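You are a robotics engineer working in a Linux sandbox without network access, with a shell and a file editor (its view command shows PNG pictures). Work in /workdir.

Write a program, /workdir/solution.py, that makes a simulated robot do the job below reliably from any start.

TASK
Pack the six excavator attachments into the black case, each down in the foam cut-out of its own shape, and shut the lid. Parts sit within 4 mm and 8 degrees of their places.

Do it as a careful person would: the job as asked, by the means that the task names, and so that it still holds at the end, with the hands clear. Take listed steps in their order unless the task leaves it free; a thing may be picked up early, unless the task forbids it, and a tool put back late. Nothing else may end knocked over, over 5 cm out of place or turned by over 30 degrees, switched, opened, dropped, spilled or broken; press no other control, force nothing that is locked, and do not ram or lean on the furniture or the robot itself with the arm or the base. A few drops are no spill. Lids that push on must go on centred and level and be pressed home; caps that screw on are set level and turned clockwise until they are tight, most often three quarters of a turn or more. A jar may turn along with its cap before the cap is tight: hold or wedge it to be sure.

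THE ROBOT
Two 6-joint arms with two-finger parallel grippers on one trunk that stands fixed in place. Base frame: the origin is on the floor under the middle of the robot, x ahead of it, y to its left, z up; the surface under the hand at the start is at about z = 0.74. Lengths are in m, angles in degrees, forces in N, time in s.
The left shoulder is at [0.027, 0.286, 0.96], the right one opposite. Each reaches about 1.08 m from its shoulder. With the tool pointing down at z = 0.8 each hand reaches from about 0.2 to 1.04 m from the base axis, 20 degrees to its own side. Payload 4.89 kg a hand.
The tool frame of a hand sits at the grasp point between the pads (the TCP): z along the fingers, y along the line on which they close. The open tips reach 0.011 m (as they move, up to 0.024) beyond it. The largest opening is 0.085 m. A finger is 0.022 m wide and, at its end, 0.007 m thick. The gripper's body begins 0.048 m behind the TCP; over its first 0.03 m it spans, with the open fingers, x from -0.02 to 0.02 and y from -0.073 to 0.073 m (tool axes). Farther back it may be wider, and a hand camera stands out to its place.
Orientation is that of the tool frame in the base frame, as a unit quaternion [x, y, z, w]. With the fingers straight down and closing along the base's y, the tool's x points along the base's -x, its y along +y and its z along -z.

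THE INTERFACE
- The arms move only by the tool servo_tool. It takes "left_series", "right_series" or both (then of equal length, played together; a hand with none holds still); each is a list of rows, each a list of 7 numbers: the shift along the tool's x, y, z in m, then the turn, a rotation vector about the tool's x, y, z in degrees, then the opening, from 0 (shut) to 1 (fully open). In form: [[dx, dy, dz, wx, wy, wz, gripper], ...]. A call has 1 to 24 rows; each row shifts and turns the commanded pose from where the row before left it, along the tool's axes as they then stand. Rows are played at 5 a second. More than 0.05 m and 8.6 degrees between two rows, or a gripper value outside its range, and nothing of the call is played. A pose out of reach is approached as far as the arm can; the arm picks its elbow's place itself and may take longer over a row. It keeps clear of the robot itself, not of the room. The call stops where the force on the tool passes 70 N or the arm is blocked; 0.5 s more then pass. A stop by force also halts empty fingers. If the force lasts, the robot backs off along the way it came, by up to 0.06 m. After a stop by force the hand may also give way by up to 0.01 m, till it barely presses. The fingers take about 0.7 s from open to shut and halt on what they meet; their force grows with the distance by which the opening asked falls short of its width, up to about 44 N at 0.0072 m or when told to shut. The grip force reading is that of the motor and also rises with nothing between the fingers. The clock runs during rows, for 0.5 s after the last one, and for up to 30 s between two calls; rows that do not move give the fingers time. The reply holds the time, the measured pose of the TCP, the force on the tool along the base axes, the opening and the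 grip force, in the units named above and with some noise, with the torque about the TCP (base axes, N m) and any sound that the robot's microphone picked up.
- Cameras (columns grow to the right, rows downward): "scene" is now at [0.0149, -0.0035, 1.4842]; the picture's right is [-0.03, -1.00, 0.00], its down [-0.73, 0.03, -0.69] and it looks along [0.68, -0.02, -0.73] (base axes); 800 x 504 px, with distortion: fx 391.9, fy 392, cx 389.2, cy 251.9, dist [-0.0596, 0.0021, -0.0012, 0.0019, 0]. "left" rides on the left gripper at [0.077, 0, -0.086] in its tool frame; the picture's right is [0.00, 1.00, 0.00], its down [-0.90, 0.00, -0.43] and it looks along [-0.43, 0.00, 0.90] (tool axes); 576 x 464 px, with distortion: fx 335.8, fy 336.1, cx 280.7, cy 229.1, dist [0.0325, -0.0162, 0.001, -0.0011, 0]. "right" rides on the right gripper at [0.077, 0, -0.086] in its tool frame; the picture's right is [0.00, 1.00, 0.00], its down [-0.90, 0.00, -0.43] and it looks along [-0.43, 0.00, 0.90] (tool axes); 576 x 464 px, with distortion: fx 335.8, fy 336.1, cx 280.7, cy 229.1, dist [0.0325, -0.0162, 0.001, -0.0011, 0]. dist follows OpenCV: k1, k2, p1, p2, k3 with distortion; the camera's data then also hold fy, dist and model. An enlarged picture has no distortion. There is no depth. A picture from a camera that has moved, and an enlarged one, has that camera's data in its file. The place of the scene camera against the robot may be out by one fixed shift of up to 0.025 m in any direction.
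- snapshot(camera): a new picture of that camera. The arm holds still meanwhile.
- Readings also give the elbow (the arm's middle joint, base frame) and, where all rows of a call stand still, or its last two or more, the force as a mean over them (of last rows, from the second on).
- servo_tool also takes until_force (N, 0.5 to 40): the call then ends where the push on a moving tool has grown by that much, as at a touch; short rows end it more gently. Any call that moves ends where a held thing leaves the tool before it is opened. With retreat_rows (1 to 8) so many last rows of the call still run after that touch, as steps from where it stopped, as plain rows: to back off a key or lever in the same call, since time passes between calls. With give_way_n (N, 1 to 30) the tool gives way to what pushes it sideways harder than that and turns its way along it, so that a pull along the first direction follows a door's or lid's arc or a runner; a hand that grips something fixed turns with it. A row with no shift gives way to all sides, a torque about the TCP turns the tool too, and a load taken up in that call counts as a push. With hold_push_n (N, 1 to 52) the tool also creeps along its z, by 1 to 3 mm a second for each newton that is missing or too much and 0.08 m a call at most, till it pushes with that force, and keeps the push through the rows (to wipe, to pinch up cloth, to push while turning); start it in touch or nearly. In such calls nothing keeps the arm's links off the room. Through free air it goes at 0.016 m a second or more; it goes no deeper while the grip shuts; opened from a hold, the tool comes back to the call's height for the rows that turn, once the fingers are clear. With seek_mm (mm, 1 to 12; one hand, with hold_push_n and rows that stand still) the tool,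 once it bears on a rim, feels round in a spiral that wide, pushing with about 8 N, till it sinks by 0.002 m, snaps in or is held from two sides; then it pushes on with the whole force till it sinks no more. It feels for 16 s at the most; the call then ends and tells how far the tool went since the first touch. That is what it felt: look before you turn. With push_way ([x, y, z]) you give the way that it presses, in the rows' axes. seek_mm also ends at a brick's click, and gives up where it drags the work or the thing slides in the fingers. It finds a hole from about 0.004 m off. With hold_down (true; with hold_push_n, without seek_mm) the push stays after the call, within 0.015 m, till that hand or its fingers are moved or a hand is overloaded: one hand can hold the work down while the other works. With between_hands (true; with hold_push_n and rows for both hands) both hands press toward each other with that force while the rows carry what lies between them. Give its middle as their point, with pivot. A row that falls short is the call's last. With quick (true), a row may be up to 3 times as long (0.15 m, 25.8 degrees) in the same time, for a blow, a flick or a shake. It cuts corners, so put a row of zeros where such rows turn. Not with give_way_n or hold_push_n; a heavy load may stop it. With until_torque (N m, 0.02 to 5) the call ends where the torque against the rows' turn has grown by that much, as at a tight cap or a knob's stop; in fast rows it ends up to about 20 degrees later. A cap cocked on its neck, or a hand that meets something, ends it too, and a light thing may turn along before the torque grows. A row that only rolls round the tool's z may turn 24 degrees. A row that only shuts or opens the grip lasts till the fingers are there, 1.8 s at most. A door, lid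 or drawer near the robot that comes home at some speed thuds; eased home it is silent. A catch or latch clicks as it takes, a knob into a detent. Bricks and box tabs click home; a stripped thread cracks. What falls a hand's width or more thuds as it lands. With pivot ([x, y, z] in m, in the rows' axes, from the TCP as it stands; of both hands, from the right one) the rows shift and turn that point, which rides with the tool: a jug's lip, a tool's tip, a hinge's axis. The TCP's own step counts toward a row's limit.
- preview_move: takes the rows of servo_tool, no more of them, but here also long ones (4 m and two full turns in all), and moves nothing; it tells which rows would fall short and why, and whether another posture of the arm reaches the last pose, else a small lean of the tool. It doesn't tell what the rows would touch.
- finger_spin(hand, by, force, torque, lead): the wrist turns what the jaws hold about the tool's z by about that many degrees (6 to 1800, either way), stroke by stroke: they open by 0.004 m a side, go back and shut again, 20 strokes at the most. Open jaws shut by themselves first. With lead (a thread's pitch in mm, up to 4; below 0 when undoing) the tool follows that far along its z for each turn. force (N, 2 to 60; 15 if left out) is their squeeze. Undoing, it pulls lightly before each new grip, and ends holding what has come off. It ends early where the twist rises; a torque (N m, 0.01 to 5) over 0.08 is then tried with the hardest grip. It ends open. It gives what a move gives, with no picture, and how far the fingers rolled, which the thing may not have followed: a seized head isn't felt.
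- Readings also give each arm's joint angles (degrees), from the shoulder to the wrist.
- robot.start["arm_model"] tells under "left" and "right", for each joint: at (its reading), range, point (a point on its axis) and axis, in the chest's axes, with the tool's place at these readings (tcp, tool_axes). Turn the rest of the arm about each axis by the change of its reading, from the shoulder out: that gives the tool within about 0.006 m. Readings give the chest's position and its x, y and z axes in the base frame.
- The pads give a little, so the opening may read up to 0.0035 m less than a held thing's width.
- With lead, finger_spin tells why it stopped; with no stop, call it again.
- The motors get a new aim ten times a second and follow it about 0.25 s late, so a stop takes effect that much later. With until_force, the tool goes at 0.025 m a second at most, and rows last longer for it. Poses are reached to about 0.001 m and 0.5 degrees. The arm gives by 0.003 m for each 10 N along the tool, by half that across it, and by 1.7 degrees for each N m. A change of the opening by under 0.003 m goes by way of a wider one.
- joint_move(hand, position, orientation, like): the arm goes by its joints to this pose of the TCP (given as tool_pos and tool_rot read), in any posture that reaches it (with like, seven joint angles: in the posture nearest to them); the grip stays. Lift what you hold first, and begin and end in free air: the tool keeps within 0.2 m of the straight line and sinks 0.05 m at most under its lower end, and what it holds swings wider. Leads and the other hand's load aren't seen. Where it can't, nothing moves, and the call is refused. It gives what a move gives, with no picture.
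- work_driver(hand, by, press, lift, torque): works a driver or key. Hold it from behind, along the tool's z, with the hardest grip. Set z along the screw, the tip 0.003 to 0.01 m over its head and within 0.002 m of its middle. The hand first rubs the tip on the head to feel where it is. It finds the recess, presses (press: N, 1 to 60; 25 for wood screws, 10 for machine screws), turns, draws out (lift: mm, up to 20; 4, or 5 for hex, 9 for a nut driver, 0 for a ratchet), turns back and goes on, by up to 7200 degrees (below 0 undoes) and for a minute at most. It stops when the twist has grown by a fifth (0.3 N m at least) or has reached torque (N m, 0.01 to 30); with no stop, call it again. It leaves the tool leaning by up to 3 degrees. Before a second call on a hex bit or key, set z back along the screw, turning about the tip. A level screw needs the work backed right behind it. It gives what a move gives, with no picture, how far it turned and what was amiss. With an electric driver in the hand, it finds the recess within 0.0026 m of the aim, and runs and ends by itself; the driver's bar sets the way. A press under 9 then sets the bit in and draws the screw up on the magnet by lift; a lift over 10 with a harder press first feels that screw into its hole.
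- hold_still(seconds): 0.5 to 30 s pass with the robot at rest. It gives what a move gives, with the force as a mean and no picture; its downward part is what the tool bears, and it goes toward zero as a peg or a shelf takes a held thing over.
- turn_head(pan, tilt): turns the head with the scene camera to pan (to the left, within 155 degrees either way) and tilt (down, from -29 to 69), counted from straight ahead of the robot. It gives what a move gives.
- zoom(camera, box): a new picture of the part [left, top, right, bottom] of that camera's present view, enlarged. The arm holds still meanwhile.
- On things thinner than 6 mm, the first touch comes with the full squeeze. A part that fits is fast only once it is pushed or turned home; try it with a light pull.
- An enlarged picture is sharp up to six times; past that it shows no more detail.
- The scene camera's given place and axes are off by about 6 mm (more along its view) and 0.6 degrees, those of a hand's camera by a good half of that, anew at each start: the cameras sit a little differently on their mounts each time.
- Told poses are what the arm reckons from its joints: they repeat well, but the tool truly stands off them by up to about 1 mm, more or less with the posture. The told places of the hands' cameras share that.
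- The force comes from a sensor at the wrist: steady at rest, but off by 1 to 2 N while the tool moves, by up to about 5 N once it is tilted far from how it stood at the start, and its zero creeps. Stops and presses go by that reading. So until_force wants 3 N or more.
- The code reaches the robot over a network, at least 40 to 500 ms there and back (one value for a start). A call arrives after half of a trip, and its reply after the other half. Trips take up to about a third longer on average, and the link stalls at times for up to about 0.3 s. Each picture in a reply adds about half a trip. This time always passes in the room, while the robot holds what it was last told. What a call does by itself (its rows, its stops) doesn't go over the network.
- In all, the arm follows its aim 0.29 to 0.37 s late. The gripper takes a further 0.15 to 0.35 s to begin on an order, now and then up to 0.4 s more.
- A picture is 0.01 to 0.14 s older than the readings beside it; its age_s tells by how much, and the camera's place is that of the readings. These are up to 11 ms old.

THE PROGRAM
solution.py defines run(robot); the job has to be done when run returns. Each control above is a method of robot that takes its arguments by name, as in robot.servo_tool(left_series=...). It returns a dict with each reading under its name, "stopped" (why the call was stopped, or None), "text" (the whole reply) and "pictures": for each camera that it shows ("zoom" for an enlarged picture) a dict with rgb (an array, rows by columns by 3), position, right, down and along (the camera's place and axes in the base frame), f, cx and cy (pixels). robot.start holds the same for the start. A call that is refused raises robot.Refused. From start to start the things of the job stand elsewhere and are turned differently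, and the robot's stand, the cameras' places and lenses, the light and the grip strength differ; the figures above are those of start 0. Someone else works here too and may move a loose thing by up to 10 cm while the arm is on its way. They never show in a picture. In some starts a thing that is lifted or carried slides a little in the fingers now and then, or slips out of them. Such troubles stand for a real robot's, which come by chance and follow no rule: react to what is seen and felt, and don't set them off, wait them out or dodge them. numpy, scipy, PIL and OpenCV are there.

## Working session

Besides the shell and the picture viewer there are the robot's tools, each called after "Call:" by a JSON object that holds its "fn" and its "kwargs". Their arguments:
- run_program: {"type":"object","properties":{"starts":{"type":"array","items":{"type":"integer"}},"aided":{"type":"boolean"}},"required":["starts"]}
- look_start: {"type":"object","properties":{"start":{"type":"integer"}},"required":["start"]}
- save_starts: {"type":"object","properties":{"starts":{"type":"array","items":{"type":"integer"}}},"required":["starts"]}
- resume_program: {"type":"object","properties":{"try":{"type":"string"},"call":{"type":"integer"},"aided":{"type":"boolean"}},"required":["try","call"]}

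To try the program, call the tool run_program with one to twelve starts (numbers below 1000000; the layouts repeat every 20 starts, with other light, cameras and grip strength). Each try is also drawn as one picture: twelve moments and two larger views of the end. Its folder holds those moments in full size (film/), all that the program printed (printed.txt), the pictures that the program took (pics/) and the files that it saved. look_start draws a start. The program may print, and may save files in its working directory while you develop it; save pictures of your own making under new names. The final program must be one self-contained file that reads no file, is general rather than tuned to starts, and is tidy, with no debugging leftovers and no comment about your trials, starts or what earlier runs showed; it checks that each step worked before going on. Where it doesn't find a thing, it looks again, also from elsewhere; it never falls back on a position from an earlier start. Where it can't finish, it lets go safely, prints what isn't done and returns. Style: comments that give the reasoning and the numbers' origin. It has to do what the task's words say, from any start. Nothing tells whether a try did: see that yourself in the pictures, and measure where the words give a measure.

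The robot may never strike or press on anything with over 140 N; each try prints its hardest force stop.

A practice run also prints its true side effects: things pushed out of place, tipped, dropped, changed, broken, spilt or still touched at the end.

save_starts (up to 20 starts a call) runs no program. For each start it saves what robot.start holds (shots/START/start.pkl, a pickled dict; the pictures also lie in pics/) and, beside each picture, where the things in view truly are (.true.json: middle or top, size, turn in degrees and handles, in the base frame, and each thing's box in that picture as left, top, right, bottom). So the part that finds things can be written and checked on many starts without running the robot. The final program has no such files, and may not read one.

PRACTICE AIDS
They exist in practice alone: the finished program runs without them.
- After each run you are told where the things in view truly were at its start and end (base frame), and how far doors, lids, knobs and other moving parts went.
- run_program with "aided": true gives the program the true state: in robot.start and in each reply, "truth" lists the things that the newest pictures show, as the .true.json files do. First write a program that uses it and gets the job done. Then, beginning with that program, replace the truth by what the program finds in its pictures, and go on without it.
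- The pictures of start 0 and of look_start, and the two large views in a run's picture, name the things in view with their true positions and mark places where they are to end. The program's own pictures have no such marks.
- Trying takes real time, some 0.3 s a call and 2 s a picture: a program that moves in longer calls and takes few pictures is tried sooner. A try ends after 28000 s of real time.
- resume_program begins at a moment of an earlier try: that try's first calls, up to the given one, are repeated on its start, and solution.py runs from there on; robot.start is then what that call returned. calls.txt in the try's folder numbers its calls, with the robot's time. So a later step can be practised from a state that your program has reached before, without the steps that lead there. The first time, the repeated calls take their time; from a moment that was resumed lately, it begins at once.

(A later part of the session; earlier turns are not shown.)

View /workdir/tmp/v.png

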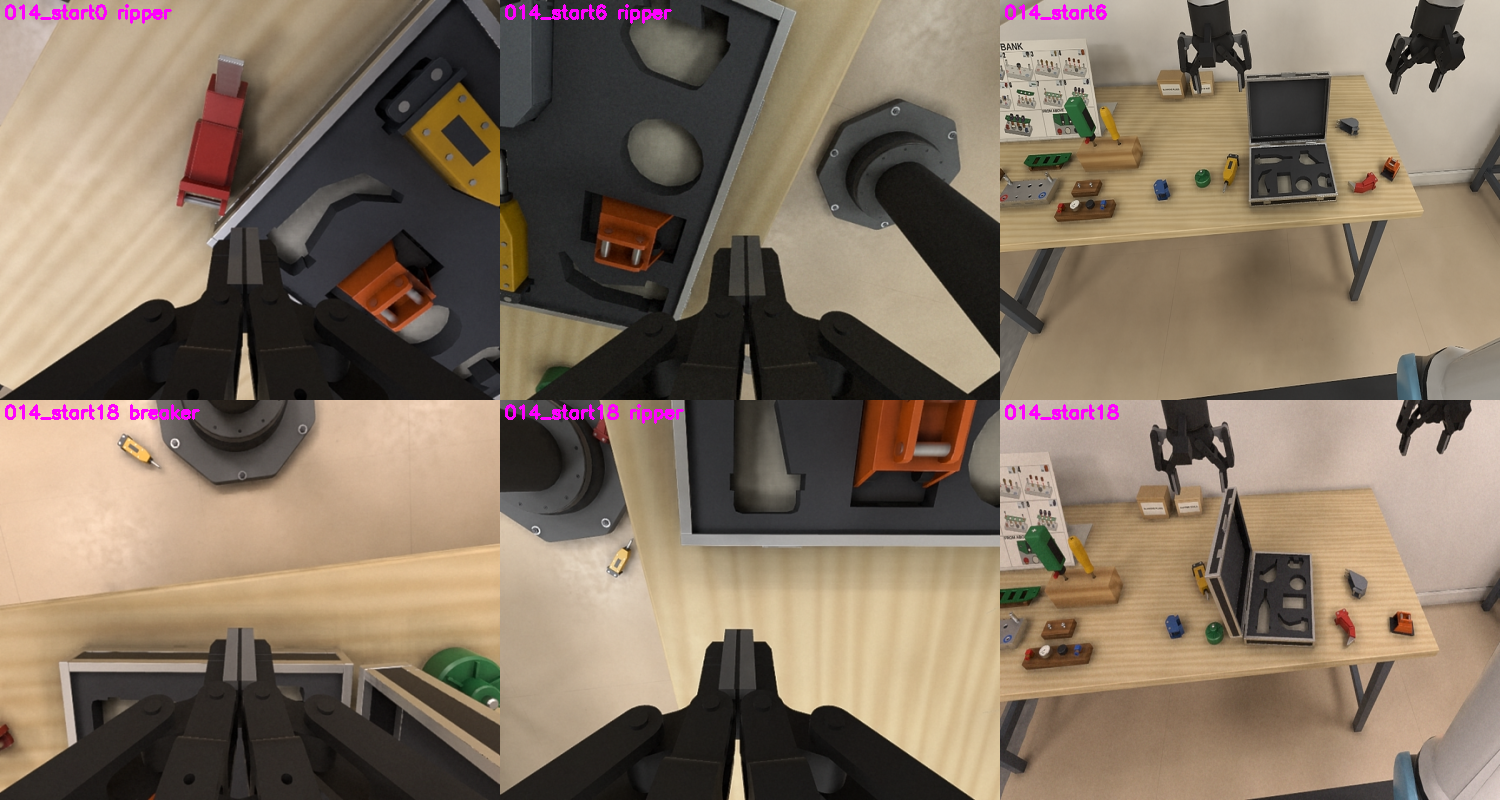

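```bash
cd /workdir && ls && wc -l src/*.py && cat dev/build.sh && cat src/00_head.py src/10_geometry.py
```

```text
__pycache__
dev
pics
runs
shots
solution.py
src
src_v1
src_v2
start0
tmp
    1 src/00_head.py
  323 src/10_geometry.py
  469 src/20_vision.py
  166 src/30_arm.py
  185 src/40_motion.py
  617 src/50_job.py
 1761 total
#!/bin/bash
cd /workdir
if [ "$1" = final ]; then cat src/*.py > solution.py; else cat src/*.py dev/debug.py $1 > solution.py; fi
python3 -m py_compile solution.py && wc -l solution.py
"""Packs six excavator attachments into their foam cut-outs and shuts the case."""
import itertools
from collections import Counter, defaultdict, namedtuple
from contextlib import suppress
from functools import lru_cache

import cv2
import numpy as np
from numpy.lib.stride_tricks import sliding_window_view
from scipy.optimize import least_squares
from scipy.sparse import csr_matrix
from scipy.sparse.csgraph import dijkstra
from scipy.spatial import cKDTree
from scipy.spatial.transform import Rotation

MM = 0.001
HANDS = ("left", "right")
TABLE_Z = 0.74  # from the job's description; the case's measured foot refines it


# ------------------------------------------------------------------ frames

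def frame(R=None, p=(0, 0, 0)):
    T = np.eye(4)
    T[:3, 3] = p
    if R is not None:
        T[:3, :3] = R
    return T


def shift(x=0.0, y=0.0, z=0.0):
    return frame(p=(x, y, z))


def turn(axis, degrees):
    return frame(Rotation.from_euler(axis, degrees, degrees=True).as_matrix())


def flat(x, y, z, yaw):
    return shift(x, y, z) @ turn("z", yaw)


def twist(v):
    """The frame for six small numbers: a shift in m and a rotation vector in rad."""
    return frame(Rotation.from_rotvec(v[3:]).as_matrix(), v[:3])


def untwist(T):
    return np.r_[T[:3, 3], Rotation.from_matrix(T[:3, :3]).as_rotvec()]


def inv(T):
    return frame(T[:3, :3].T, -T[:3, :3].T @ T[:3, 3])


def carry(T, points):
    return np.asarray(points) @ T[:3, :3].T + T[:3, 3]


def unit(v):
    return v / np.maximum(np.linalg.norm(v, axis=-1, keepdims=True), 1e-12)


def yaw_of(T):
    return np.degrees(np.arctan2(T[1, 0], T[0, 0]))


def tilt_of(T):
    return np.degrees(np.arccos(np.clip(T[2, 2], -1, 1)))


def level(T, z):
    return flat(*T[:2, 3], z, yaw_of(T))


def wrap(degrees):
    return (degrees + 180) % 360 - 180


def nearest(place, places):
    return min((np.linalg.norm(place - other) for other in places), default=np.inf)


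def sides(count):
    """Turns that take count directions, spread evenly over the sphere by the golden angle, to the z axis."""
    return np.array([turn("y", np.degrees(np.arccos(1 - (2 * k + 1) / count))) @ turn("z", 137.508 * k) for k in range(count)])


def apart(A, B):
    """Distance (m) and angle (degrees) between two frames."""
    cosine = (np.trace(A[:3, :3].T @ B[:3, :3]) - 1) / 2
    return np.linalg.norm(A[:3, 3] - B[:3, 3]), np.degrees(np.arccos(np.clip(cosine, -1, 1)))


# ------------------------------------------------------------------ shapes
# All sizes of things are in mm. They were measured by fitting these outlines
# to enlarged hand-camera pictures taken from many sides; good to about 0.3 mm.

def ring(x, y, r, n=12, start=0.0):
    a = np.radians(start + np.arange(n) * 360 / n)
    return np.c_[x + r * np.cos(a), y + r * np.sin(a)]


def rect(x0, x1, y0, y1):
    return [(x0, y0), (x1, y0), (x1, y1), (x0, y1)]


def rounded(x0, x1, y0, y1, r=3.5):
    centres = [(x1 - r, y1 - r), (x0 + r, y1 - r), (x0 + r, y0 + r), (x1 - r, y0 + r)]
    return np.vstack([ring(x, y, r, 8, 90 * k)[:3] for k, (x, y) in enumerate(centres)])


def anticlockwise(outline):
    p = np.array(outline, float)
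    q = np.roll(p, -1, 0)
    return p if (p[:, 0] * q[:, 1] - p[:, 1] * q[:, 0]).sum() > 0 else p[::-1]


def within(outline, points):
    a, b = outline, np.roll(outline, -1, 0)
    x, y = points[:, :1], points[:, 1:2]
    cross = a[:, 0] + (b[:, 0] - a[:, 0]) * (y - a[:, 1]) / (b[:, 1] - a[:, 1] + 1e-12)
    return (((a[:, 1] > y) != (b[:, 1] > y)) & (x < cross)).sum(1) % 2 == 1


def along_edges(A, B, step):
    """Points every step along the edges A-B: their edge numbers, places and directions."""
    counts = np.maximum(1, np.round(np.linalg.norm(B - A, axis=1) / step).astype(int))
    edge = np.repeat(np.arange(len(A)), counts)
    t = np.concatenate([(np.arange(n) + 0.5) / n for n in counts])
    return edge, A[edge] + (B - A)[edge] * t[:, None], unit(B - A)[edge]


class Prism:
    """A convex outline drawn out along an axis. Painted ones bear the part's own colour."""

    def __init__(self, axis, lo, hi, outline, painted=True):
        p = anticlockwise(outline)
        n = len(p)
        d = np.roll(p, -1, 0) - p
        order = {"z": [0, 1, 2], "y": [0, 2, 1], "x": [2, 0, 1]}[axis]
        heights = np.repeat(sorted((lo, hi)), n)
        self.painted = painted
        self.corners = np.c_[np.r_[p, p], heights][:, order] * MM
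        sides = unit(np.c_[d[:, 1], -d[:, 0], np.zeros(n)])
        self.normals = np.r_[sides, [[0, 0, -1], [0, 0, 1]]][:, order]
        self.offsets = (self.normals @ self.corners.T).max(1)
        i, j = np.arange(n), (np.arange(n) + 1) % n
        # Each edge: its two corners and the two faces that meet in it.
        self.edges = np.r_[np.c_[i, j, i, 0 * i + n], np.c_[i + n, j + n, i, 0 * i + n + 1], np.c_[j, j + n, i, j]]

    def crossing(self, points, eye, grow=0.0):
        """Where the lines from points (0) to eye (1) leave it; 0 for those that miss it."""
        room = self.offsets + grow - points @ self.normals.T
        rate = (eye - points) @ self.normals.T
        t = room / np.where(np.abs(rate) < 1e-12, 1e-12, rate)
        enter, leave = np.where(rate < -1e-12, t, 0).max(1), np.where(rate >= -1e-12, t, 1).min(1)
        return np.where(enter < leave, leave, 0)


class Shape:
    """A thing made of prisms, with points along its edges for fitting it to pictures."""

    def __init__(self, prisms, step=1.2 * MM):
        self.prisms = prisms
        self.corners = np.vstack([p.corners for p in prisms])
        self.middle = (self.corners.min(0) + self.corners.max(0)) / 2
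        self.radius = np.linalg.norm(self.corners - self.middle, axis=1).max()
        A, B = (np.vstack([p.corners[p.edges[:, k]] for p in prisms]) for k in (0, 1))
        edge, self.points, self.ways = along_edges(A, B, step)
        self.faces = [np.vstack([p.normals[p.edges[:, k]] for p in prisms])[edge] for k in (2, 3)]
        self.sharp = (self.faces[0] * self.faces[1]).sum(1) < 0.75  # facets of round things make no edge

    def hides(self, points, eye, grow):
        return np.any([prism.crossing(points, eye, grow) for prism in self.prisms], 0)

    def centre(self):
        """The centre of its volume, which stands in for that of its weight."""
        grid = self.middle + np.array(list(itertools.product(np.arange(-self.radius, self.radius, 2.5 * MM), repeat=3)))
        return grid[np.any([(grid @ p.normals.T < p.offsets).all(1) for p in self.prisms], 0)].mean(0)

    def patches(self, eye):
        """Points 5 mm apart on a screen through its middle that faces eye: those where eye sees paint,
        those where it sees bare metal, and those up to 10 mm outside the outline."""
        across = np.linalg.svd([eye - self.middle])[2][1:]
        steps = np.arange(-self.radius - 0.012, self.radius + 0.012, 0.005)
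        screen = self.middle + np.array(list(itertools.product(steps, steps))) @ across
        crossings = np.array([prism.crossing(2 * screen - eye, eye) for prism in self.prisms])
        hit, painted = crossings.any(0), np.array([prism.painted for prism in self.prisms])[crossings.argmax(0)]
        near = cv2.dilate(hit.reshape(len(steps), -1).astype(np.uint8), np.ones((5, 5))).ravel() > 0
        return screen[hit & painted], screen[hit & ~painted], screen[near & ~hit]

    def edges(self, eye):
        """The edges seen from eye: points, directions, weights, and the sign of their contrast (0: any)."""
        a, b = (((eye - self.points) * face).sum(1) > 0 for face in self.faces)
        i = np.flatnonzero((a != b) | (a & b & self.sharp))
        i = i[~self.hides(self.points[i], eye, -0.3 * MM)]
        # Outlines show more surely than creases between two faces of one colour.
        return self.points[i], self.ways[i], np.where((a != b)[i], 1.0, 0.5), np.zeros(len(i))


def mirrored(half):
    return half + [(-x, z) for x, z in half[::-1]]


def bracket(middle, inner, outer, cheek, pins, painted=True):
    """Two cheeks, one over the other, with steel pins through them."""
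    return ([Prism("z", middle + s * inner, middle + s * outer, cheek, painted) for s in (1, -1)]
            + [Prism("z", middle - outer - 1, middle + outer + 1, ring(x, y, 3.05), False) for x, y in pins])


BREAKER = Shape(
    bracket(16, 10.2, 13.7, rounded(-70.1, -56.9, -18.7, 18.7), [(-64.3, 11), (-64.3, -11)], False)
    + [Prism("z", 0.3, 31.7, rect(-56.9, -52.3, -21.9, 21.9), False),
       Prism("z", 1, 31, [(-52.3, 16.8), (9.4, 16.8), (29.6, 9.6), (29.6, -9.6), (9.4, -16.8), (-52.3, -16.8)]),
       Prism("x", 29.6, 35.7, ring(0, 16, 6.9), False),
       Prism("x", 35.7, 61.7, ring(0, 16, 4.1), False),
       Prism("y", -1, 1, [(61.7, 12), (70, 15), (70, 17), (61.7, 20)], False),
       Prism("z", 30, 32, rect(-38.4, -6.3, -6.1, 6.1), False)]
    + [Prism("z", 30, 32.8, ring(x, y, 2.1, 6), False) for x in (-44.3, -22.4, 1.6) for y in (12, -12)])

RIPPER = Shape(
    bracket(16.2, 12.1, 15.7, rounded(-47, -34, -12.9, 22.7), [(-41.1, 15.9), (-41.1, -6.1)])
    + [Prism("z", 0.4, 32, rect(-34, -28.3, -14.9, 24.6)),
       Prism("z", 4.9, 27.5, [(-28.3, -7.1), (9.7, 3), (14.1, 21.8), (-28.3, 22.8)]),
       Prism("z", 4.9, 27.5, [(9.7, 3), (28.1, -4.1), (39.6, 7.7), (14.1, 21.8)]),
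       Prism("z", 0.6, 31.8, [(-28.3, -3.3), (7.9, 6.5), (9.7, 17.9), (-28.3, 18.9)]),
       Prism("z", 9.4, 23, [(28.1, -4.1), (43.7, -24.9), (46.5, -23.2), (39.6, 7.7)], False)])

BUCKET = Shape(
    bracket(17, 8, 11.8, rounded(-36.5, -5.1, 19.1, 28.8, 3), [(-30.8, 24), (-10.8, 24)])
    + [Prism("z", 0.2, 33.8, [(-43.9, 0.1), (-39.9, -18.5), (-23.2, -29.2), (31.1, -29.2), (23.4, -16.4),
                              (-8.9, 19.1), (-33.6, 19.1)])]
    + [Prism("z", z - 3.4, z + 3.4, [(25.9, -29.3), (45, -28.7), (45, -27.7), (25.9, -23.2)])
       for z in (4.5, 17, 29.5)])

COUPLER = Shape(
    bracket(15.8, 10.7, 15.3,
            [(-25.9, -10), (19.7, -10), (23, -9), (25, -6.6), (28.2, 1.7), (28.7, 5.4), (27.4, 8.4), (19, 17.5),
             (15.8, 20), (12.2, 20.9), (-14.1, 20.9), (-17.5, 19.9), (-19.5, 17), (-28.6, -6.5), (-28.5, -9)],
            [(-11.1, 14), (10.9, 14)])
    + [Prism("z", 3.6, 28, [(-25.9, -10), (-23.9, -20.8), (-11.2, -20.8), (-15.1, -10)]),
       Prism("z", 3.6, 28, [(6.9, -10), (9, -20.8), (21.6, -20.8), (17.8, -10)]),
       Prism("z", 5.1, 26.5, rect(-19.5, 18.3, -6.6, 7.6), False)])

COMPACTOR = Shape(
    [Prism("y", -22.9, 22.9, mirrored([(29.9, 0.3), (36.8, 5.3), (36.1, 7.2)]), False),
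     Prism("z", 31.4, 34.2, rect(-19.9, 19.9, -21.8, 21.8))]
    + [prism for s in (1, -1) for prism in (
        Prism("y", s * 18.9, s * 21.8, mirrored([(27.5, 9.1), (19.9, 34.2)])),
        Prism("y", s * 9.1, s * 12.8, rounded(-16.8, 16.8, 34.2, 46.1)),
        Prism("y", -13.8, 13.8, ring(s * 11, 40.3, 3.05), False))])

MAGNET = Shape([Prism("z", 2.6, 21.7, ring(0, 0, 27, 32)), Prism("z", 0, 2.6, ring(0, 0, 26.5, 32), False),
                Prism("z", 21, 36.8, ring(0, 0, 11.05, 20)), Prism("z", 36, 43, ring(0, 0, 4.05), False)])

# The case's frame: origin on the table under its middle, x along the hinge, y towards the hinge.
FLOOR, FOAM, RIM = 12.2, 27.9, 32.0  # heights of the cut-outs' floor, the foam's top and the rim
RIM_OUTSIDE, RIM_INSIDE = (150.5, 105.5), (143.4, 98.5)  # half lengths
CUT_OUTS = {name: anticlockwise(outline) * MM for name, outline in {
    "breaker": [(-131.5, 35.3), (-127.9, 31.9), (-118.7, 31.9), (-118.7, 28.6), (-110.5, 28.6), (-110.5, 33.6),
                (-49.8, 33.6), (-28.5, 41), (-28.5, 43.6), (-22.5, 43.6), (-22.5, 46.6), (11.5, 46.6),
                (11.5, 57.5), (-22.5, 57.5), (-22.5, 60.5), (-28.5, 60.5), (-28.5, 63.1), (-49.8, 70.5),
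                (-110.5, 70.5), (-110.5, 75.5), (-118.7, 75.5), (-118.7, 72.2), (-127.9, 72.2), (-131.5, 68.8)],
    "bucket": [(33.9, 49), (38.7, 29), (56.2, 18.3), (126.5, 18.9), (126.5, 22.4), (108.6, 26.7), (103.9, 34.3),
               (74.3, 66.8), (76.2, 69.4), (76.3, 76.1), (72.9, 79.5), (45.3, 79.5), (41.9, 76.6), (41.8, 69.8),
               (43.8, 67.1)],
    "ripper": [(-119.2, -84), (-115.8, -87.4), (-83.9, -87.4), (-80.8, -84), (-80.8, -74.6), (-78.6, -74.6),
               (-78.6, -65.5), (-86.9, -65.5), (-96.5, -29.1), (-89.9, -12), (-68.1, 4.7), (-71.5, 9.7),
               (-104, 2.3), (-118.5, -24.6), (-119.5, -65.5), (-121.5, -65.5), (-121.5, -74.6), (-119.2, -74.6)],
    "compactor": rect(-51.5, -2.5, -83.5, -6.5),
    "magnet": ring(40, -55, 29.05, 16, 11.25),
    "coupler": [(91.6, -61.4), (93.7, -66.8), (120, -77), (124.4, -76.9), (124.9, -74.4), (136.5, -72.1),
                (136.5, -56.2), (125.6, -59.4), (125.6, -41.3), (136.5, -39.1), (136.5, -23.1), (125.6, -26.8),
                (123.7, -21.4), (110.6, -16.4), (105.4, -17.5), (93.7, -28.4), (91.6, -33.4)]}.items()}

# The lid's frame: origin on the hinge; at 0 degrees its axes are the case's.
HINGE = shift(0, 108 * MM, RIM * MM)
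LID_OPEN = 100.0  # it rests on its stop
LID_FRONT, LID_THICK = -213.5, 37.5
LIP = (-25, 25, -225, LID_FRONT, 8, 12)  # the finger lip in the middle of the lid's front


def box(x0, x1, y0, y1, z0, z1):
    return Prism("z", z0, z1, rect(x0, x1, y0, y1))


LID = Shape([box(-150.5, 150.5, LID_FRONT, -2.5, 0, LID_THICK), box(*LIP)], 3 * MM)
# It is a shallow tray, and the fingers' knuckles may reach into it: top, four walls, lip and latches.
LID_BOXES = [box(-150.5, 150.5, LID_FRONT, -2.5, 24, LID_THICK), box(*LIP),
             box(-150.5, 150.5, LID_FRONT, -206, 0, 24), box(-150.5, 150.5, -10, -2.5, 0, 24),
             box(-150.5, -143, LID_FRONT, -2.5, 0, 24), box(143, 150.5, LID_FRONT, -2.5, 0, 24),
             box(-104, -78, -216.5, LID_FRONT, 0, 17), box(78, 104, -216.5, LID_FRONT, 0, 17)]
BASE_BOXES = [box(-150.5, 150.5, -105.5, 105.5, 0, FOAM),
              box(-150.5, 150.5, -108.5, -98.5, 0, RIM), box(-150.5, 150.5, 98.5, 111, 0, RIM),
              box(-150.5, -143.4, -105.5, 105.5, 0, RIM), box(143.4, 150.5, -105.5, 105.5, 0, RIM)]
BASE = Shape(BASE_BOXES, 1.0)


def lid_frame(case, degrees=LID_OPEN):
    return case @ HINGE @ turn("x", -degrees)


# A grip in a part's frame (mm): where the middle between the fingertips goes, the direction in which
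# the fingers close, the width between them, and a penalty for a less sure hold. The tips stay 19 mm
# or more over the part's foot, since the cut-outs are 15.7 mm deep and have no room for fingers.
Grip = namedtuple("Grip", "x y z direction width penalty")
# seat: where the part's outline has the same 1.5 mm of room all round in its cut-out.
# turns: the turns about its upright that leave it the same.
Part = namedtuple("Part", "name shape colour seat turns grips")
PARTS = [
    Part("compactor", COMPACTOR, "orange", flat(-27 * MM, -45 * MM, FLOOR * MM, 90), (0, 180),
         [Grip(0, 0, 22, 90, 43.6, 0), Grip(0, 0, 22, 0, 39.8, 2)]),
    Part("breaker", BREAKER, "yellow", flat(-59.8 * MM, 52.05 * MM, FLOOR * MM, 0), (0,),
         [Grip(-16, 0, 19, 90, 33.6, 0), Grip(-2, 0, 19, 90, 33.6, 1), Grip(-32, 0, 19, 90, 33.6, 1)]),
    Part("bucket", BUCKET, "grey", flat(79.7 * MM, 49.2 * MM, FLOOR * MM, 0), (0,),
         [Grip(-15.5, -0.2, 19.5, 90, 58, 0), Grip(-16.2, -8.65, 21, 42.3, 48.3, 4)]),
    Part("ripper", RIPPER, "red", flat(-95.1 * MM, -38.8 * MM, FLOOR * MM, 90), (0,),
         [Grip(-31.1, 4.85, 19, 90, 39.5, 0), Grip(7.7, 10.8, 18.5, 88.7, 22.5, 1)]),
    Part("coupler", COUPLER, "blue", flat(114.1 * MM, -46.9 * MM, FLOOR * MM, 90), (0,),
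         [Grip(1.7, 3.6, 20, -21.1, 50, 0), Grip(10.5, 0.05, 22, 90, 41.7, 2), Grip(-12.5, 0.05, 22, 90, 41.7, 2)]),
    Part("magnet", MAGNET, "green", flat(40 * MM, -55 * MM, FLOOR * MM, 0), tuple(range(0, 360, 30)),
         [Grip(0, 0, 27, 0, 22.1, 0)]),
]
```

```bash
cd /workdir && cat src/20_vision.py
```

```text
# ------------------------------------------------------------------ pictures

def told_pose(picture):
    axes = np.c_[picture["right"], picture["down"], picture["along"]]
    return frame(Rotation.from_matrix(axes).as_matrix(), picture["position"])


class Camera:
    """A camera's lens, its told place on its carrier, and the measured correction of that place."""

    def __init__(self, name, picture, carrier=np.eye(4)):
        self.name = name
        self.f, self.centre = picture["f"], np.array([picture["cx"], picture["cy"]])
        self.size = np.array(picture["rgb"].shape[1::-1])
        self.mount = inv(carrier) @ told_pose(picture)
        self.fix = np.eye(4)

    def pixels(self, carrier, points):
        p = carry(inv(carrier @ self.mount), points)
        return p[:, :2] / np.maximum(p[:, 2:], 0.02) * self.f + self.centre

    def box(self, carrier, points):
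        """The part of the picture that holds these points; all of it if they are None or out of sight."""
        if points is not None:
            pixels = self.pixels(carrier, points)
            lo, hi = np.clip(pixels.min(0) - 12, 0, self.size), np.clip(pixels.max(0) + 12, 0, self.size)
            if (hi - lo).min() > 50:
                return np.r_[lo, hi].astype(int).tolist()
        return [0, 0, *self.size.tolist()]


class View:
    """An enlarged picture (these have no distortion). own lists what of the robot stands in it."""

    def __init__(self, picture, camera, own=()):
        self.camera, self.own = camera, list(own)
        self.rgb, self.told = picture["rgb"], told_pose(picture)
        self.f, self.centre = picture["f"], np.array([picture["cx"], picture["cy"]])
        self.size = np.array(self.rgb.shape[1::-1])
        # The square root evens out the contrast of edges in light and in shade.
        self.smooth = cv2.GaussianBlur(np.sqrt(self.rgb.astype(np.float32) / 255 + 0.01), (0, 0), 0.7)
        self.wood = wood_tone(tones(self.rgb[::4, ::4]))

    @property
    def pose(self):
        return self.told @ self.camera.fix

    def pixels(self, seen):
        """Pixels of points given in the camera's frame, and whether they are in the picture."""
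        pixels = seen[:, :2] / np.maximum(seen[:, 2:], 1e-3) * self.f + self.centre
        return pixels, ((pixels > 3) & (pixels < self.size - 4)).all(1) & (seen[:, 2] > 0.02)

    def find_edges(self, pixels, normals, signs, reach):
        """How far along its normal, within reach pixels, each point has an edge, and how strong that is."""
        steps = np.arange(-reach - 1, reach + 1.01, 0.5)
        lines = pixels[:, None] + normals[:, None] * steps[:, None]
        tangents = (normals[:, ::-1] * (1, -1))[:, None]
        profile = sum(cv2.remap(self.smooth, (lines + k * tangents).astype(np.float32), None, cv2.INTER_LINEAR,
                                borderMode=cv2.BORDER_REPLICATE) for k in range(-2, 3)) / 5
        slope, steps = profile[:, 2:] - profile[:, :-2], steps[2:-2]
        contrast = np.sqrt((slope ** 2).mean(2)) * (signs[:, None] * slope.sum(2) >= 0)
        before, peak, after = contrast[:, :-2], contrast[:, 1:-1], contrast[:, 2:]
        # 0.006 is just above the grain; a near edge is preferred to a somewhat stronger one farther off.
        merit = ((peak > before) & (peak >= after) & (peak > 0.006)) * peak ** 0.7 * np.exp(-1.65 * (steps / reach) ** 2)
        best = np.arange(len(pixels)), merit.argmax(1)
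        a, b, c = before[best], peak[best], after[best]
        offset = steps[best[1]] + 0.25 * (a - c) / np.minimum(a - 2 * b + c, -1e-9)
        return np.where(merit[best] > 0, offset, 0), np.minimum(1, b / 0.035) * (merit[best] > 0)


# Colours are told by log(R/G) and log(B/G), which shade does not change. The paints' hues (degrees,
# in that plane, about grey), their tolerance and their least strength were read off pictures.
PAINTS = {"red": (-9, 19, 0.25), "orange": (-47, 17, 0.6), "yellow": (-80, 15, 0.7), "green": (-146, 30, 0.22),
          "blue": (130, 30, 0.25)}
WOOD_TO_GREY = np.array([-0.11, 0.26])


def tones(rgb):
    r, g, b = np.moveaxis(np.log(rgb.astype(np.float32) + 4), -1, 0)
    return np.stack([r - g, b - g, g], -1)


def wood_tone(tone):
    """The table's tone in a picture; it stands in for the camera's white balance and exposure."""
    wood = (np.abs(tone[..., 0] - 0.13) < 0.14) & (np.abs(tone[..., 1] + 0.31) < 0.16) & (tone[..., 2] > 4.2)
    return np.median(tone[wood], 0) if wood.mean() > 0.03 else np.r_[-WOOD_TO_GREY, 5.2]


def coloured(tone, colour):
    """Which tones, counted from the wood's, are of a colour."""
    off_grey = tone[..., :2] - WOOD_TO_GREY
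    strength = np.linalg.norm(off_grey, axis=-1)
    if colour == "grey":  # nearer to grey than to the wood, or darker than any shadow on it
        nearer = tone[..., :2] @ WOOD_TO_GREY > 0.5 * WOOD_TO_GREY @ WOOD_TO_GREY
        return (nearer & (strength < 0.3) & (tone[..., 2] < -0.15)) | ((strength < 0.3) & (tone[..., 2] < -1.1))
    hue, tolerance, least = PAINTS[colour]
    return (np.abs(wrap(np.degrees(np.arctan2(off_grey[..., 1], off_grey[..., 0])) - hue)) < tolerance) & (strength > least)


class Plan:
    """A picture redrawn from straight above, true to scale on the level z. Rows run along y."""

    def __init__(self, view, middle, half, z, cell, blockers=()):
        self.eye, self.z, self.cell = view.pose[:3, 3], z, cell
        self.corner = np.asarray(middle)[:2] - half
        x, y = np.meshgrid(*(self.corner[k] + np.arange(0, 2 * np.resize(half, 2)[k], cell) for k in (0, 1)))
        pixels, shown = view.pixels(carry(inv(view.pose), np.c_[x.ravel(), y.ravel(), np.full(x.size, z)]))
        self.rgb = cv2.remap(cv2.blur(view.rgb, (3, 3)), pixels.reshape(*x.shape, 2).astype(np.float32), None, cv2.INTER_LINEAR)
        self.tone = tones(self.rgb) - view.wood
        covered = np.zeros(x.shape, np.float32)
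        for pose, shape in view.own + list(blockers):
            covered += self.shadow(pose, shape.prisms)
        self.known = shown.reshape(x.shape) & (cv2.blur(covered, (3, 3)) == 0)

    def cells(self, points, corner):
        """Where points appear on the level, in cells from corner."""
        d = points - self.eye
        return (self.eye[:2] + d[:, :2] * (self.z - self.eye[2]) / np.minimum(d[:, 2:], -0.003) - corner) / self.cell

    def shadow(self, pose, prisms):
        mask = np.zeros(self.rgb.shape[:2], np.float32)
        for prism in prisms:
            hull = cv2.convexHull(self.cells(carry(pose, prism.corners), self.corner).astype(np.float32))
            cv2.fillConvexPoly(mask, np.round(hull * 8).astype(np.int32), 1.0, shift=3)
        return mask


def overlap(image, template):
    return cv2.matchTemplate(image.astype(np.float32), template.astype(np.float32), cv2.TM_CCORR)


def leading(candidates, count, angle=20, distance=0.02):
    """The best few of (score, pose) that differ from each other."""
    kept = []
    for score, pose in sorted(candidates, key=lambda c: -c[0]):
        if all(d > distance or a > angle for d, a in (apart(pose, other) for _, other in kept)):
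            kept.append((score, pose))
            if len(kept) == count:
                break
    return kept


# ------------------------------------------------------------------ fitting shapes to edges

class Foam:
    """The edges of the open case: its rim, the empty cut-outs, and the parts in the others. packed
    gives their poses in the case; without them a case that is nearly full has too little to go by."""

    def __init__(self, packed):
        self.names = [name for name in CUT_OUTS if name not in packed]
        self.parts = [(packed[part.name], part.shape) for part in PARTS if part.name in packed]
        loops = [(CUT_OUTS[name], z, name) for name in self.names for z in (FOAM, FLOOR)]
        loops += [(np.array(rect(-x, x, -y, y)) * MM, RIM, name)
                  for name, (x, y) in (("inside", RIM_INSIDE), ("outside", RIM_OUTSIDE))]
        self.loops = []
        for outline, z, name in loops:
            corners = np.c_[outline, np.full(len(outline), z * MM)]
            self.loops.append((name, z, *along_edges(corners, np.roll(corners, -1, 0), 2 * MM)[1:]))

    def edges(self, eye):
        """As Shape.edges. Going out of a loop it gets darker from a cut-out's light floor, and lighter
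        from its wall to the foam's top and from the foam to the rim."""
        found = []
        for name, z, points, ways in self.loops:
            rise = (eye - points) / (eye - points)[:, 2:]
            outward = rise[:, 0] * ways[:, 1] - rise[:, 1] * ways[:, 0]  # above 0: seen from outside the loop
            if name == "inside":
                seen, sign = outward > 0.02, 1
            elif name == "outside":
                seen, sign = outward < -0.02, 0
            elif z == FLOOR:
                seen, sign = (outward < -0.08) & within(CUT_OUTS[name], points + rise * (FOAM - FLOOR) * MM), -1
            else:
                seen, sign = (outward > 0.02) | (outward < -0.1), -np.sign(outward)
            seen &= ~hidden(points, eye, self.parts)
            found.append((points[seen], ways[seen], np.ones(seen.sum()), (sign + 0 * outward)[seen]))
        for pose, shape in self.parts:  # they have play, so they count for less
            others = [(np.eye(4), BASE)] + [other for other in self.parts if other[1] is not shape]
            points, ways, weights, signs = (column[::3] for column in visible_edges(eye, shape, pose, others))
            found.append((carry(pose, points), ways @ pose[:3, :3].T, 0.7 * weights, signs))
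        return tuple(np.concatenate(column) for column in zip(*found))


def hidden(points, eye, blockers):
    """Which points lie behind blockers, a list of (pose, shape)."""
    mask = np.zeros(len(points), bool)
    sight = unit(points - eye)
    for pose, shape in blockers:
        near = ~mask & (np.linalg.norm(np.cross(sight, carry(pose, shape.middle) - eye), axis=1) < shape.radius + 3 * MM)
        if near.any():
            mask[near] = shape.hides(carry(inv(pose), points[near]), carry(inv(pose), eye), 1.5 * MM)
    return mask


def visible_edges(eye, shape, pose, blockers):
    edges = shape.edges(carry(inv(pose), eye))
    free = ~hidden(carry(pose, edges[0]), eye, blockers)
    return [column[free] for column in edges]


def spread(mm, degrees):
    return np.r_[np.resize(mm, 3) * MM, np.radians(np.resize(degrees, 3))]


# support: the share of its edges in sight that the picture bears out (0.6 to 0.9 where a thing is, under
# 0.45 where it is not); seen: how many edge points are in sight.
Fit = namedtuple("Fit", "pose support seen")


def edge_misses(view, shape, poses, reach, blockers):
    """For each edge point in sight of the shape at poses[0]: how far (m) the picture's edge lies from it, that
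    edge's strength, the point's weight, a pixel's size there, and how far it moves for each of the other poses."""
    edges = visible_edges(view.pose[:3, 3], shape, poses[0], view.own + list(blockers))
    to_camera = inv(view.pose) @ poses
    pixels, shown = view.pixels(carry(to_camera[0], edges[0]))
    if not shown.any():
        return np.zeros((0, 3 + len(poses)))
    points, ways, weights, signs, pixels = (column[shown] for column in (*edges, pixels))
    normals = unit(view.pixels(carry(to_camera[0], points + 1e-4 * ways))[0] - pixels)[:, ::-1] * (-1, 1)
    pixel = np.median(carry(to_camera[0], points)[:, 2]) / view.f
    offsets, strengths = view.find_edges(pixels, normals, signs, max(2.5, reach / pixel))
    moves = [((view.pixels(carry(T, points))[0] - pixels) * normals).sum(1) * pixel for T in to_camera[1:]]
    return np.column_stack([offsets * pixel, strengths, weights, np.full(len(points), pixel), *moves])


def fit(views, shape, guess, freedom, reach, blockers=(), axes=None):
    """Lays a shape's edges on those of one or more pictures. It may move by about freedom along and about
    axes (its own if None). The search for edges narrows from reach to 1 mm."""
    axes = guess if axes is None else axes
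    held, x = inv(axes) @ guess, np.zeros(6)
    for width in np.r_[np.geomspace(reach, 1 * MM, 1 + int(2.5 * np.log2(reach / MM))), 1 * MM]:
        poses = np.array([axes @ twist(x + dx) @ held for dx in np.eye(7)[:, 1:] * 1e-6])
        table = np.vstack([edge_misses(view, shape, poses, width, blockers) for view in views])
        if len(table) < 10:
            return Fit(guess, 0.0, 0)
        (offsets, strengths, weights, pixel), slopes = table[:, :4].T, table[:, 4:] / 1e-6
        dx = np.zeros(6)
        for _ in range(4):
            # Neighbouring points err alike, so each counts as good to 0.5 mm only; far misses fade out.
            misses = slopes @ dx - offsets
            w = weights * strengths / (1 + (misses / np.maximum(0.45 * width, pixel)) ** 2) ** 2
            w /= np.maximum(0.5 * MM, pixel) ** 2
            dx = np.linalg.solve((slopes.T * w) @ slopes + np.diag(freedom ** -2.0),
                                 slopes.T @ (w * offsets) - x / freedom ** 2)
        x = x + dx
    borne = weights * strengths * (np.abs(misses) < np.maximum(0.6 * MM, pixel))
    return Fit(axes @ twist(x) @ held, borne.sum() / max(weights.sum(), 30), len(table))


# ------------------------------------------------------------------ finding things

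# The part of the table that the arms reach with the tool pointing down: middle and half lengths.
WORK_MIDDLE, WORK_HALF = np.array([0.72, 0.0]), np.array([0.4, 0.68])


def relief(grey, known, cell):
    """Brightness against that of the surroundings, about 2 cm around."""
    def blur(image):
        return cv2.GaussianBlur(image.astype(np.float32), (0, 0), 0.018 / cell)
    return np.clip(grey - blur(grey * known) / np.maximum(blur(known), 1e-3), -0.6, 0.6) * known


def find_case(view, foam, table_z, near=None):
    """Looks for the pattern of dark foam, bright rim and light cut-out floors, then fits their edges."""
    cell, half = 3 * MM, 0.2
    middle, reach = (WORK_MIDDLE, np.array([0.5, 0.6])) if near is None else (near[:2, 3], half + 0.14)
    plan = Plan(view, middle, reach, table_z + FOAM * MM, cell)
    image = relief(plan.tone[..., 2], plan.known, cell)
    size = (int(2 * half / cell),) * 2
    candidates = []
    for yaw in np.arange(0, 360, 4) if near is None else yaw_of(near) + np.arange(-44, 45, 4):
        case = flat(*middle, table_z, yaw)

        def drawn(outline, z):
            cells = plan.cells(carry(case, np.c_[outline, np.full(len(outline), z * MM)]), middle - half)
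            return cv2.fillPoly(np.zeros(size, np.float32), [np.round(cells * 8).astype(np.int32)], 1.0, shift=3)
        whole, inside = (drawn(np.array(rect(-x, x, -y, y)) * MM, RIM) for x, y in (RIM_OUTSIDE, RIM_INSIDE))
        floors = sum(drawn(CUT_OUTS[name], FOAM) * drawn(CUT_OUTS[name], FLOOR) for name in foam.names)
        filled = sum(drawn(CUT_OUTS[name], FOAM) for name in CUT_OUTS if name not in foam.names)
        window = whole * (1 - filled)
        pattern = relief(whole - inside + 0.7 * floors, window > 0, cell)
        score = overlap(image, pattern) / np.sqrt((overlap(image ** 2, window) + 20) * (pattern ** 2).sum())
        _, best, _, at = cv2.minMaxLoc(score)
        candidates.append((best, flat(*(plan.corner + np.array(at) * cell + half), table_z, yaw)))

    def best_fit(poses, reach):
        # The height is left free: the head camera's told place may be out by 25 mm.
        fits = [fit([view], foam, pose, spread(20, (0.5, 0.5, 5)), reach, [(lid_frame(pose), LID)]) for pose in poses]
        return max(fits, key=lambda f: f.support * min(f.seen, 400))
    best = best_fit([pose for _, pose in leading(candidates, 3)], 8 * MM)
    if best.support < 0.7:  # the rim's two edges lie 7 mm apart and can be taken for each other
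        starts = [best.pose, level(best.pose, table_z)]
        best = best_fit([pose @ shift(*way) for pose in starts for way in [(0, 0), *ring(0, 0, 5.5 * MM, 6)]], 3 * MM)
    return best


def paint_in(plan, colour, case):
    """Where a plan shows a part's colour. On the case, grey counts only where it is lighter than the foam
    and less beige than the cut-outs' floors."""
    paint = coloured(plan.tone, colour) & plan.known
    if colour == "grey":
        on_case = cv2.dilate(plan.shadow(case, BASE_BOXES), np.ones((3, 3))) * plan.known > 0
        foam = np.median(plan.tone[on_case, 2]) if on_case.any() else 0
        paint &= ~on_case | ((plan.tone[..., 2] > foam + 0.25) & (plan.tone[..., 1] > WOOD_TO_GREY[1] - 0.06))
    return paint


def blobs(view, part, case, blockers, middle, half):
    """Places where the picture has a patch of the part's colour and about its size, largest first."""
    cell, speck = 2.5 * MM, 5 if part.colour == "grey" else 2  # the case's rim is grey too, but narrow
    plan = Plan(view, middle, half, case[2, 3] + FOAM * MM, cell, blockers)
    mask = cv2.morphologyEx(paint_in(plan, part.colour, case).astype(np.uint8), cv2.MORPH_OPEN, np.ones((speck, speck)))
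    _, _, stats, centres = cv2.connectedComponentsWithStats(cv2.morphologyEx(mask, cv2.MORPH_CLOSE, np.ones((3, 3))))
    area = stats[1:, cv2.CC_STAT_AREA] * cell ** 2
    # The parts show 2 to 70 square cm of paint, by how they lie and by the slant of the view.
    return [plan.corner + centres[1 + i] * cell for i in np.argsort(-area) if 1.2e-4 * speck ** 2 / 4 < area[i] < 1.2e-2]


class Clues:
    """What a picture shows of a part around a place, in layers on a grid of 2 mm: edges in eight
    directions, the part's paint, bare metal, and what is in sight. A pose is tried on all cells at once."""
    CELL, HALF, SLACK = 2 * MM, 0.12, 0.03

    def __init__(self, view, part, place, case, blockers):
        self.part, self.case, self.eye = part, case, view.pose[:3, 3]
        self.plan = plan = Plan(view, place, self.HALF + self.SLACK, case[2, 3] + FOAM * MM, self.CELL / 2, blockers)
        self.place = np.r_[place, plan.z]
        dx, dy = (cv2.Sobel(np.sqrt(plan.rgb / np.float32(255) + 0.01), -1, k, 1 - k, scale=0.25) for k in (1, 0))
        slopes = [np.sqrt(((dy * np.cos(a) - dx * np.sin(a)) ** 2).mean(2)) for a in np.arange(8) * np.pi / 8]
        # An edge counts 2 mm to each side, and for less where edges crowd.
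        edges = [np.clip((slopes[k] - slopes[k - 4]) / 0.04, 0, 1) * plan.known for k in range(8)]
        edges = [cv2.blur(cv2.dilate(e, np.ones((4, 4))), (3, 3)) for e in edges]
        layers = [e - 0.5 * cv2.blur(e, (21, 21)) for e in edges]
        metal = coloured(plan.tone, "grey") * plan.known * (1 - 0.5 * plan.shadow(case, BASE_BOXES))  # foam is grey too
        layers += [paint_in(plan, part.colour, case), metal, plan.known]
        layers = np.array([cv2.resize(np.float32(layer), None, fx=0.5, fy=0.5, interpolation=cv2.INTER_AREA) for layer in layers])
        self.windows = sliding_window_view(layers, (int(2 * self.SLACK / self.CELL) + 1,) * 2, (1, 2))

    def cells(self, points):
        return self.plan.cells(points, self.place[:2] - self.HALF) / 2

    def total(self, layer, points):
        """The sum of a layer's values under the points, for each shift of them."""
        columns, rows = np.clip(np.round(self.cells(points)), 0, self.windows.shape[1] - 1).astype(int).T
        return self.windows[layer, rows, columns].sum(0)

    def likeness(self, pose, patches):
        """1 where outline and colour cover each other exactly. What is out of sight counts a quarter
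        against it, so that an outline cannot win by lying there."""
        paint, metal, outside = (carry(pose, points) for points in patches)
        hits, whole = self.total(8, paint) + self.total(9, metal), np.r_[paint, metal]
        return 2 * hits / (0.25 * len(whole) + 0.75 * self.total(10, whole) + hits + self.total(8, np.r_[metal, outside]))

    def resting(self, attitude, place):
        """The part in this attitude on the table or the foam, with its middle on the line of sight through place."""
        shape = self.part.shape
        middle, foot = carry(attitude, shape.middle), carry(attitude, shape.corners)[:, 2].min()
        z = self.case[2, 3] + np.interp(off_case(self.case, place), (0, 0.03), (FOAM * MM, 0)) + middle[2] - foot
        return shift(*(self.eye + (place - self.eye) * (z - self.eye[2]) / (place[2] - self.eye[2]) - middle)) @ attitude

    def matches(self, attitudes, spins=(0,)):
        """(score, pose) for each attitude, spun about the line of sight by each of spins."""
        shape, found = self.part.shape, []
        spins = [twist(np.r_[0, 0, 0, unit(self.eye - self.place) * np.radians(spin)]) for spin in spins]
        for attitude in attitudes:
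            eye = carry(inv(self.resting(attitude, self.place)), self.eye)
            patches, edges = shape.patches(eye), shape.edges(eye)
            points, ways = (column[::1 + len(column) // 90] for column in edges[:2])
            for spin in spins:
                pose = self.resting(spin @ attitude, self.place)
                d = self.cells(carry(pose, points + 1e-4 * ways)) - self.cells(carry(pose, points))
                directions = np.round(np.arctan2(d[:, 1], d[:, 0]) * 8 / np.pi).astype(int) % 8
                score = self.likeness(pose, patches) + 1.5 * self.total(directions, carry(pose, points)) / len(points)
                _, best, _, at = cv2.minMaxLoc(score)
                found.append((best, self.resting(pose, self.place + np.r_[np.array(at) * self.CELL - self.SLACK, 0])))
        return found

    def judge(self, pose):
        """The likeness at this very pose, and the share of the part that is in sight."""
        patches = self.part.shape.patches(carry(inv(pose), self.eye))
        whole, unshifted = carry(pose, np.vstack(patches[:2])), (self.windows.shape[3] // 2,) * 2
        return self.likeness(pose, patches)[unshifted], self.total(10, whole)[unshifted] / len(whole)


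def off_case(case, points):
    """How far points lie outside the case's outline, seen from above; below 0 inside."""
    return (np.abs(carry(inv(case), points)[..., :2]) - np.array(RIM_OUTSIDE) * MM).max(-1)


def refine(views, part, guess, case, blockers):
    """Fits a part's edges, starting from guess. One picture tells distance and tilt less well than the rest,
    so off the case it is taken to touch the table, and to stand level unless another pose fits clearly better."""
    shape, table_z, blockers = part.shape, case[2, 3], [*blockers, (case, BASE)]

    def height(pose):
        return carry(pose, shape.corners)[:, 2].min() - table_z

    def lowered(pose):
        ray = unit(carry(pose, shape.middle) - views[0].pose[:3, 3])
        way = (0, 0, 1) + 25 * ray * ray[2]  # the error along the line of sight is some five times that across it
        return shift(*-way / way[2] * height(pose)) @ pose
    free = Fit(guess, 0.0, 0)
    for _ in range(4):  # a guess that is well off takes several rounds
        last, free = free, fit(views, shape, free.pose, spread(8, 8), 5 * MM, blockers, free.pose @ shift(*shape.middle))
        if free.support < max(0.3, last.support + 0.02) or free.support > 0.75:
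            break
    if off_case(case, carry(free.pose, shape.corners)).min() < 0 and 8 * MM < height(free.pose) < 0.065:
        return free
    for start in (guess, free.pose):
        if tilt_of(start) < 10:
            standing = fit(views, shape, level(lowered(start), table_z), spread((8, 8, 0.5), (0.3, 0.3, 8)), 4 * MM, blockers)
            if standing.support > free.support - 0.05:
                return standing
    return Fit(lowered(free.pose), free.support * (abs(height(free.pose)) < 0.03), free.seen)


# merit is 1.05 to 1.5 where a part is, and mostly under 1 where it is not.
Find = namedtuple("Find", "pose support merit")


def find_part(view, part, place, case, blockers, any_way=False):
    """Poses near place in which the part may stand upright or, if asked, lie in any way; the best first."""
    clues = Clues(view, part, place, case, blockers)
    yaws = [0] if len(part.turns) > 2 else np.arange(0, 360 / len(part.turns), 7.5)
    matches = leading(clues.matches([turn("z", yaw) for yaw in yaws]), 3)
    poses = [pose for score, pose in matches if score > matches[0][0] - 0.1]
    if any_way:  # 160 sides lie 16 degrees apart
        facing = frame(Rotation.align_vectors([unit(clues.eye - clues.place)], [(0, 0, 1)])[0].as_matrix())
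        poses += [pose for _, pose in leading(clues.matches(facing @ sides(160), np.arange(0, 360, 9)), 16)]
    finds = []
    for pose, support, _ in (refine([view], part, pose, case, blockers) for pose in poses):
        likeness, shown = clues.judge(pose)
        # A corner of an outline fits many things. An upright part is likelier than one that
        # looks much the same upside down.
        finds.append(Find(pose, support, 0.6 * likeness + support - 1.5 * max(0, 0.8 - shown) - tilt_of(pose) / 1600))
    return sorted(finds, key=lambda f: -f.merit)


def lid_angle(view, case, angles):
    """The lid's angle, searched around the given ones, and its support."""
    only_hinge = spread(0.7, (3, 0.1, 0.1))
    best = max((fit([view], LID, lid_frame(case, angle), only_hinge, 5 * MM, [(case, BASE)]) for angle in angles),
               key=lambda f: f.support ** 2 * f.seen)  # one edge alone would fit at many angles
    lid = inv(case) @ best.pose
    return np.degrees(np.arctan2(lid[1, 2], lid[2, 2])), best.support


def calibrate(sightings, table_z):
    """Corrects the hand cameras' places from (view, the case's pose as it found it); gives the case's pose.
    Seen with the hand turned various ways, the case stays put only if the correction is right."""
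    cameras = list(dict.fromkeys(view.camera for view, _ in sightings))
    seen = [inv(view.pose) @ pose for view, pose in sightings]
    middle = np.mean([pose[:3, 3] for _, pose in sightings], 0)
    # Upright views cannot tell the table's height from a camera's, so the given height stands
    # unless they differ from it by more than the camera can be off.
    guess = flat(*middle[:2], table_z if abs(middle[2] - table_z) < 0.01 else middle[2], yaw_of(sightings[0][1]))

    def misfit(x):
        case, fixes = guess @ twist(x[:6]), x[6:].reshape(-1, 6)
        errors = [untwist(inv(case) @ view.told @ twist(fixes[cameras.index(view.camera)]) @ pose)
                  for (view, _), pose in zip(sightings, seen)]
        return np.r_[x[:6] / spread((50, 50, 0.3), (0.03, 0.03, 10)), (fixes / spread(3, 0.4)).ravel(),
                     (np.array(errors) / spread(0.5, 0.12)).ravel()]
    x = least_squares(misfit, np.zeros(6 + 6 * len(cameras)), loss="soft_l1", f_scale=2, x_scale=0.003).x
    for camera, fix in zip(cameras, x[6:].reshape(-1, 6)):
        camera.fix = twist(fix)
    return guess @ twist(x[:6])
```

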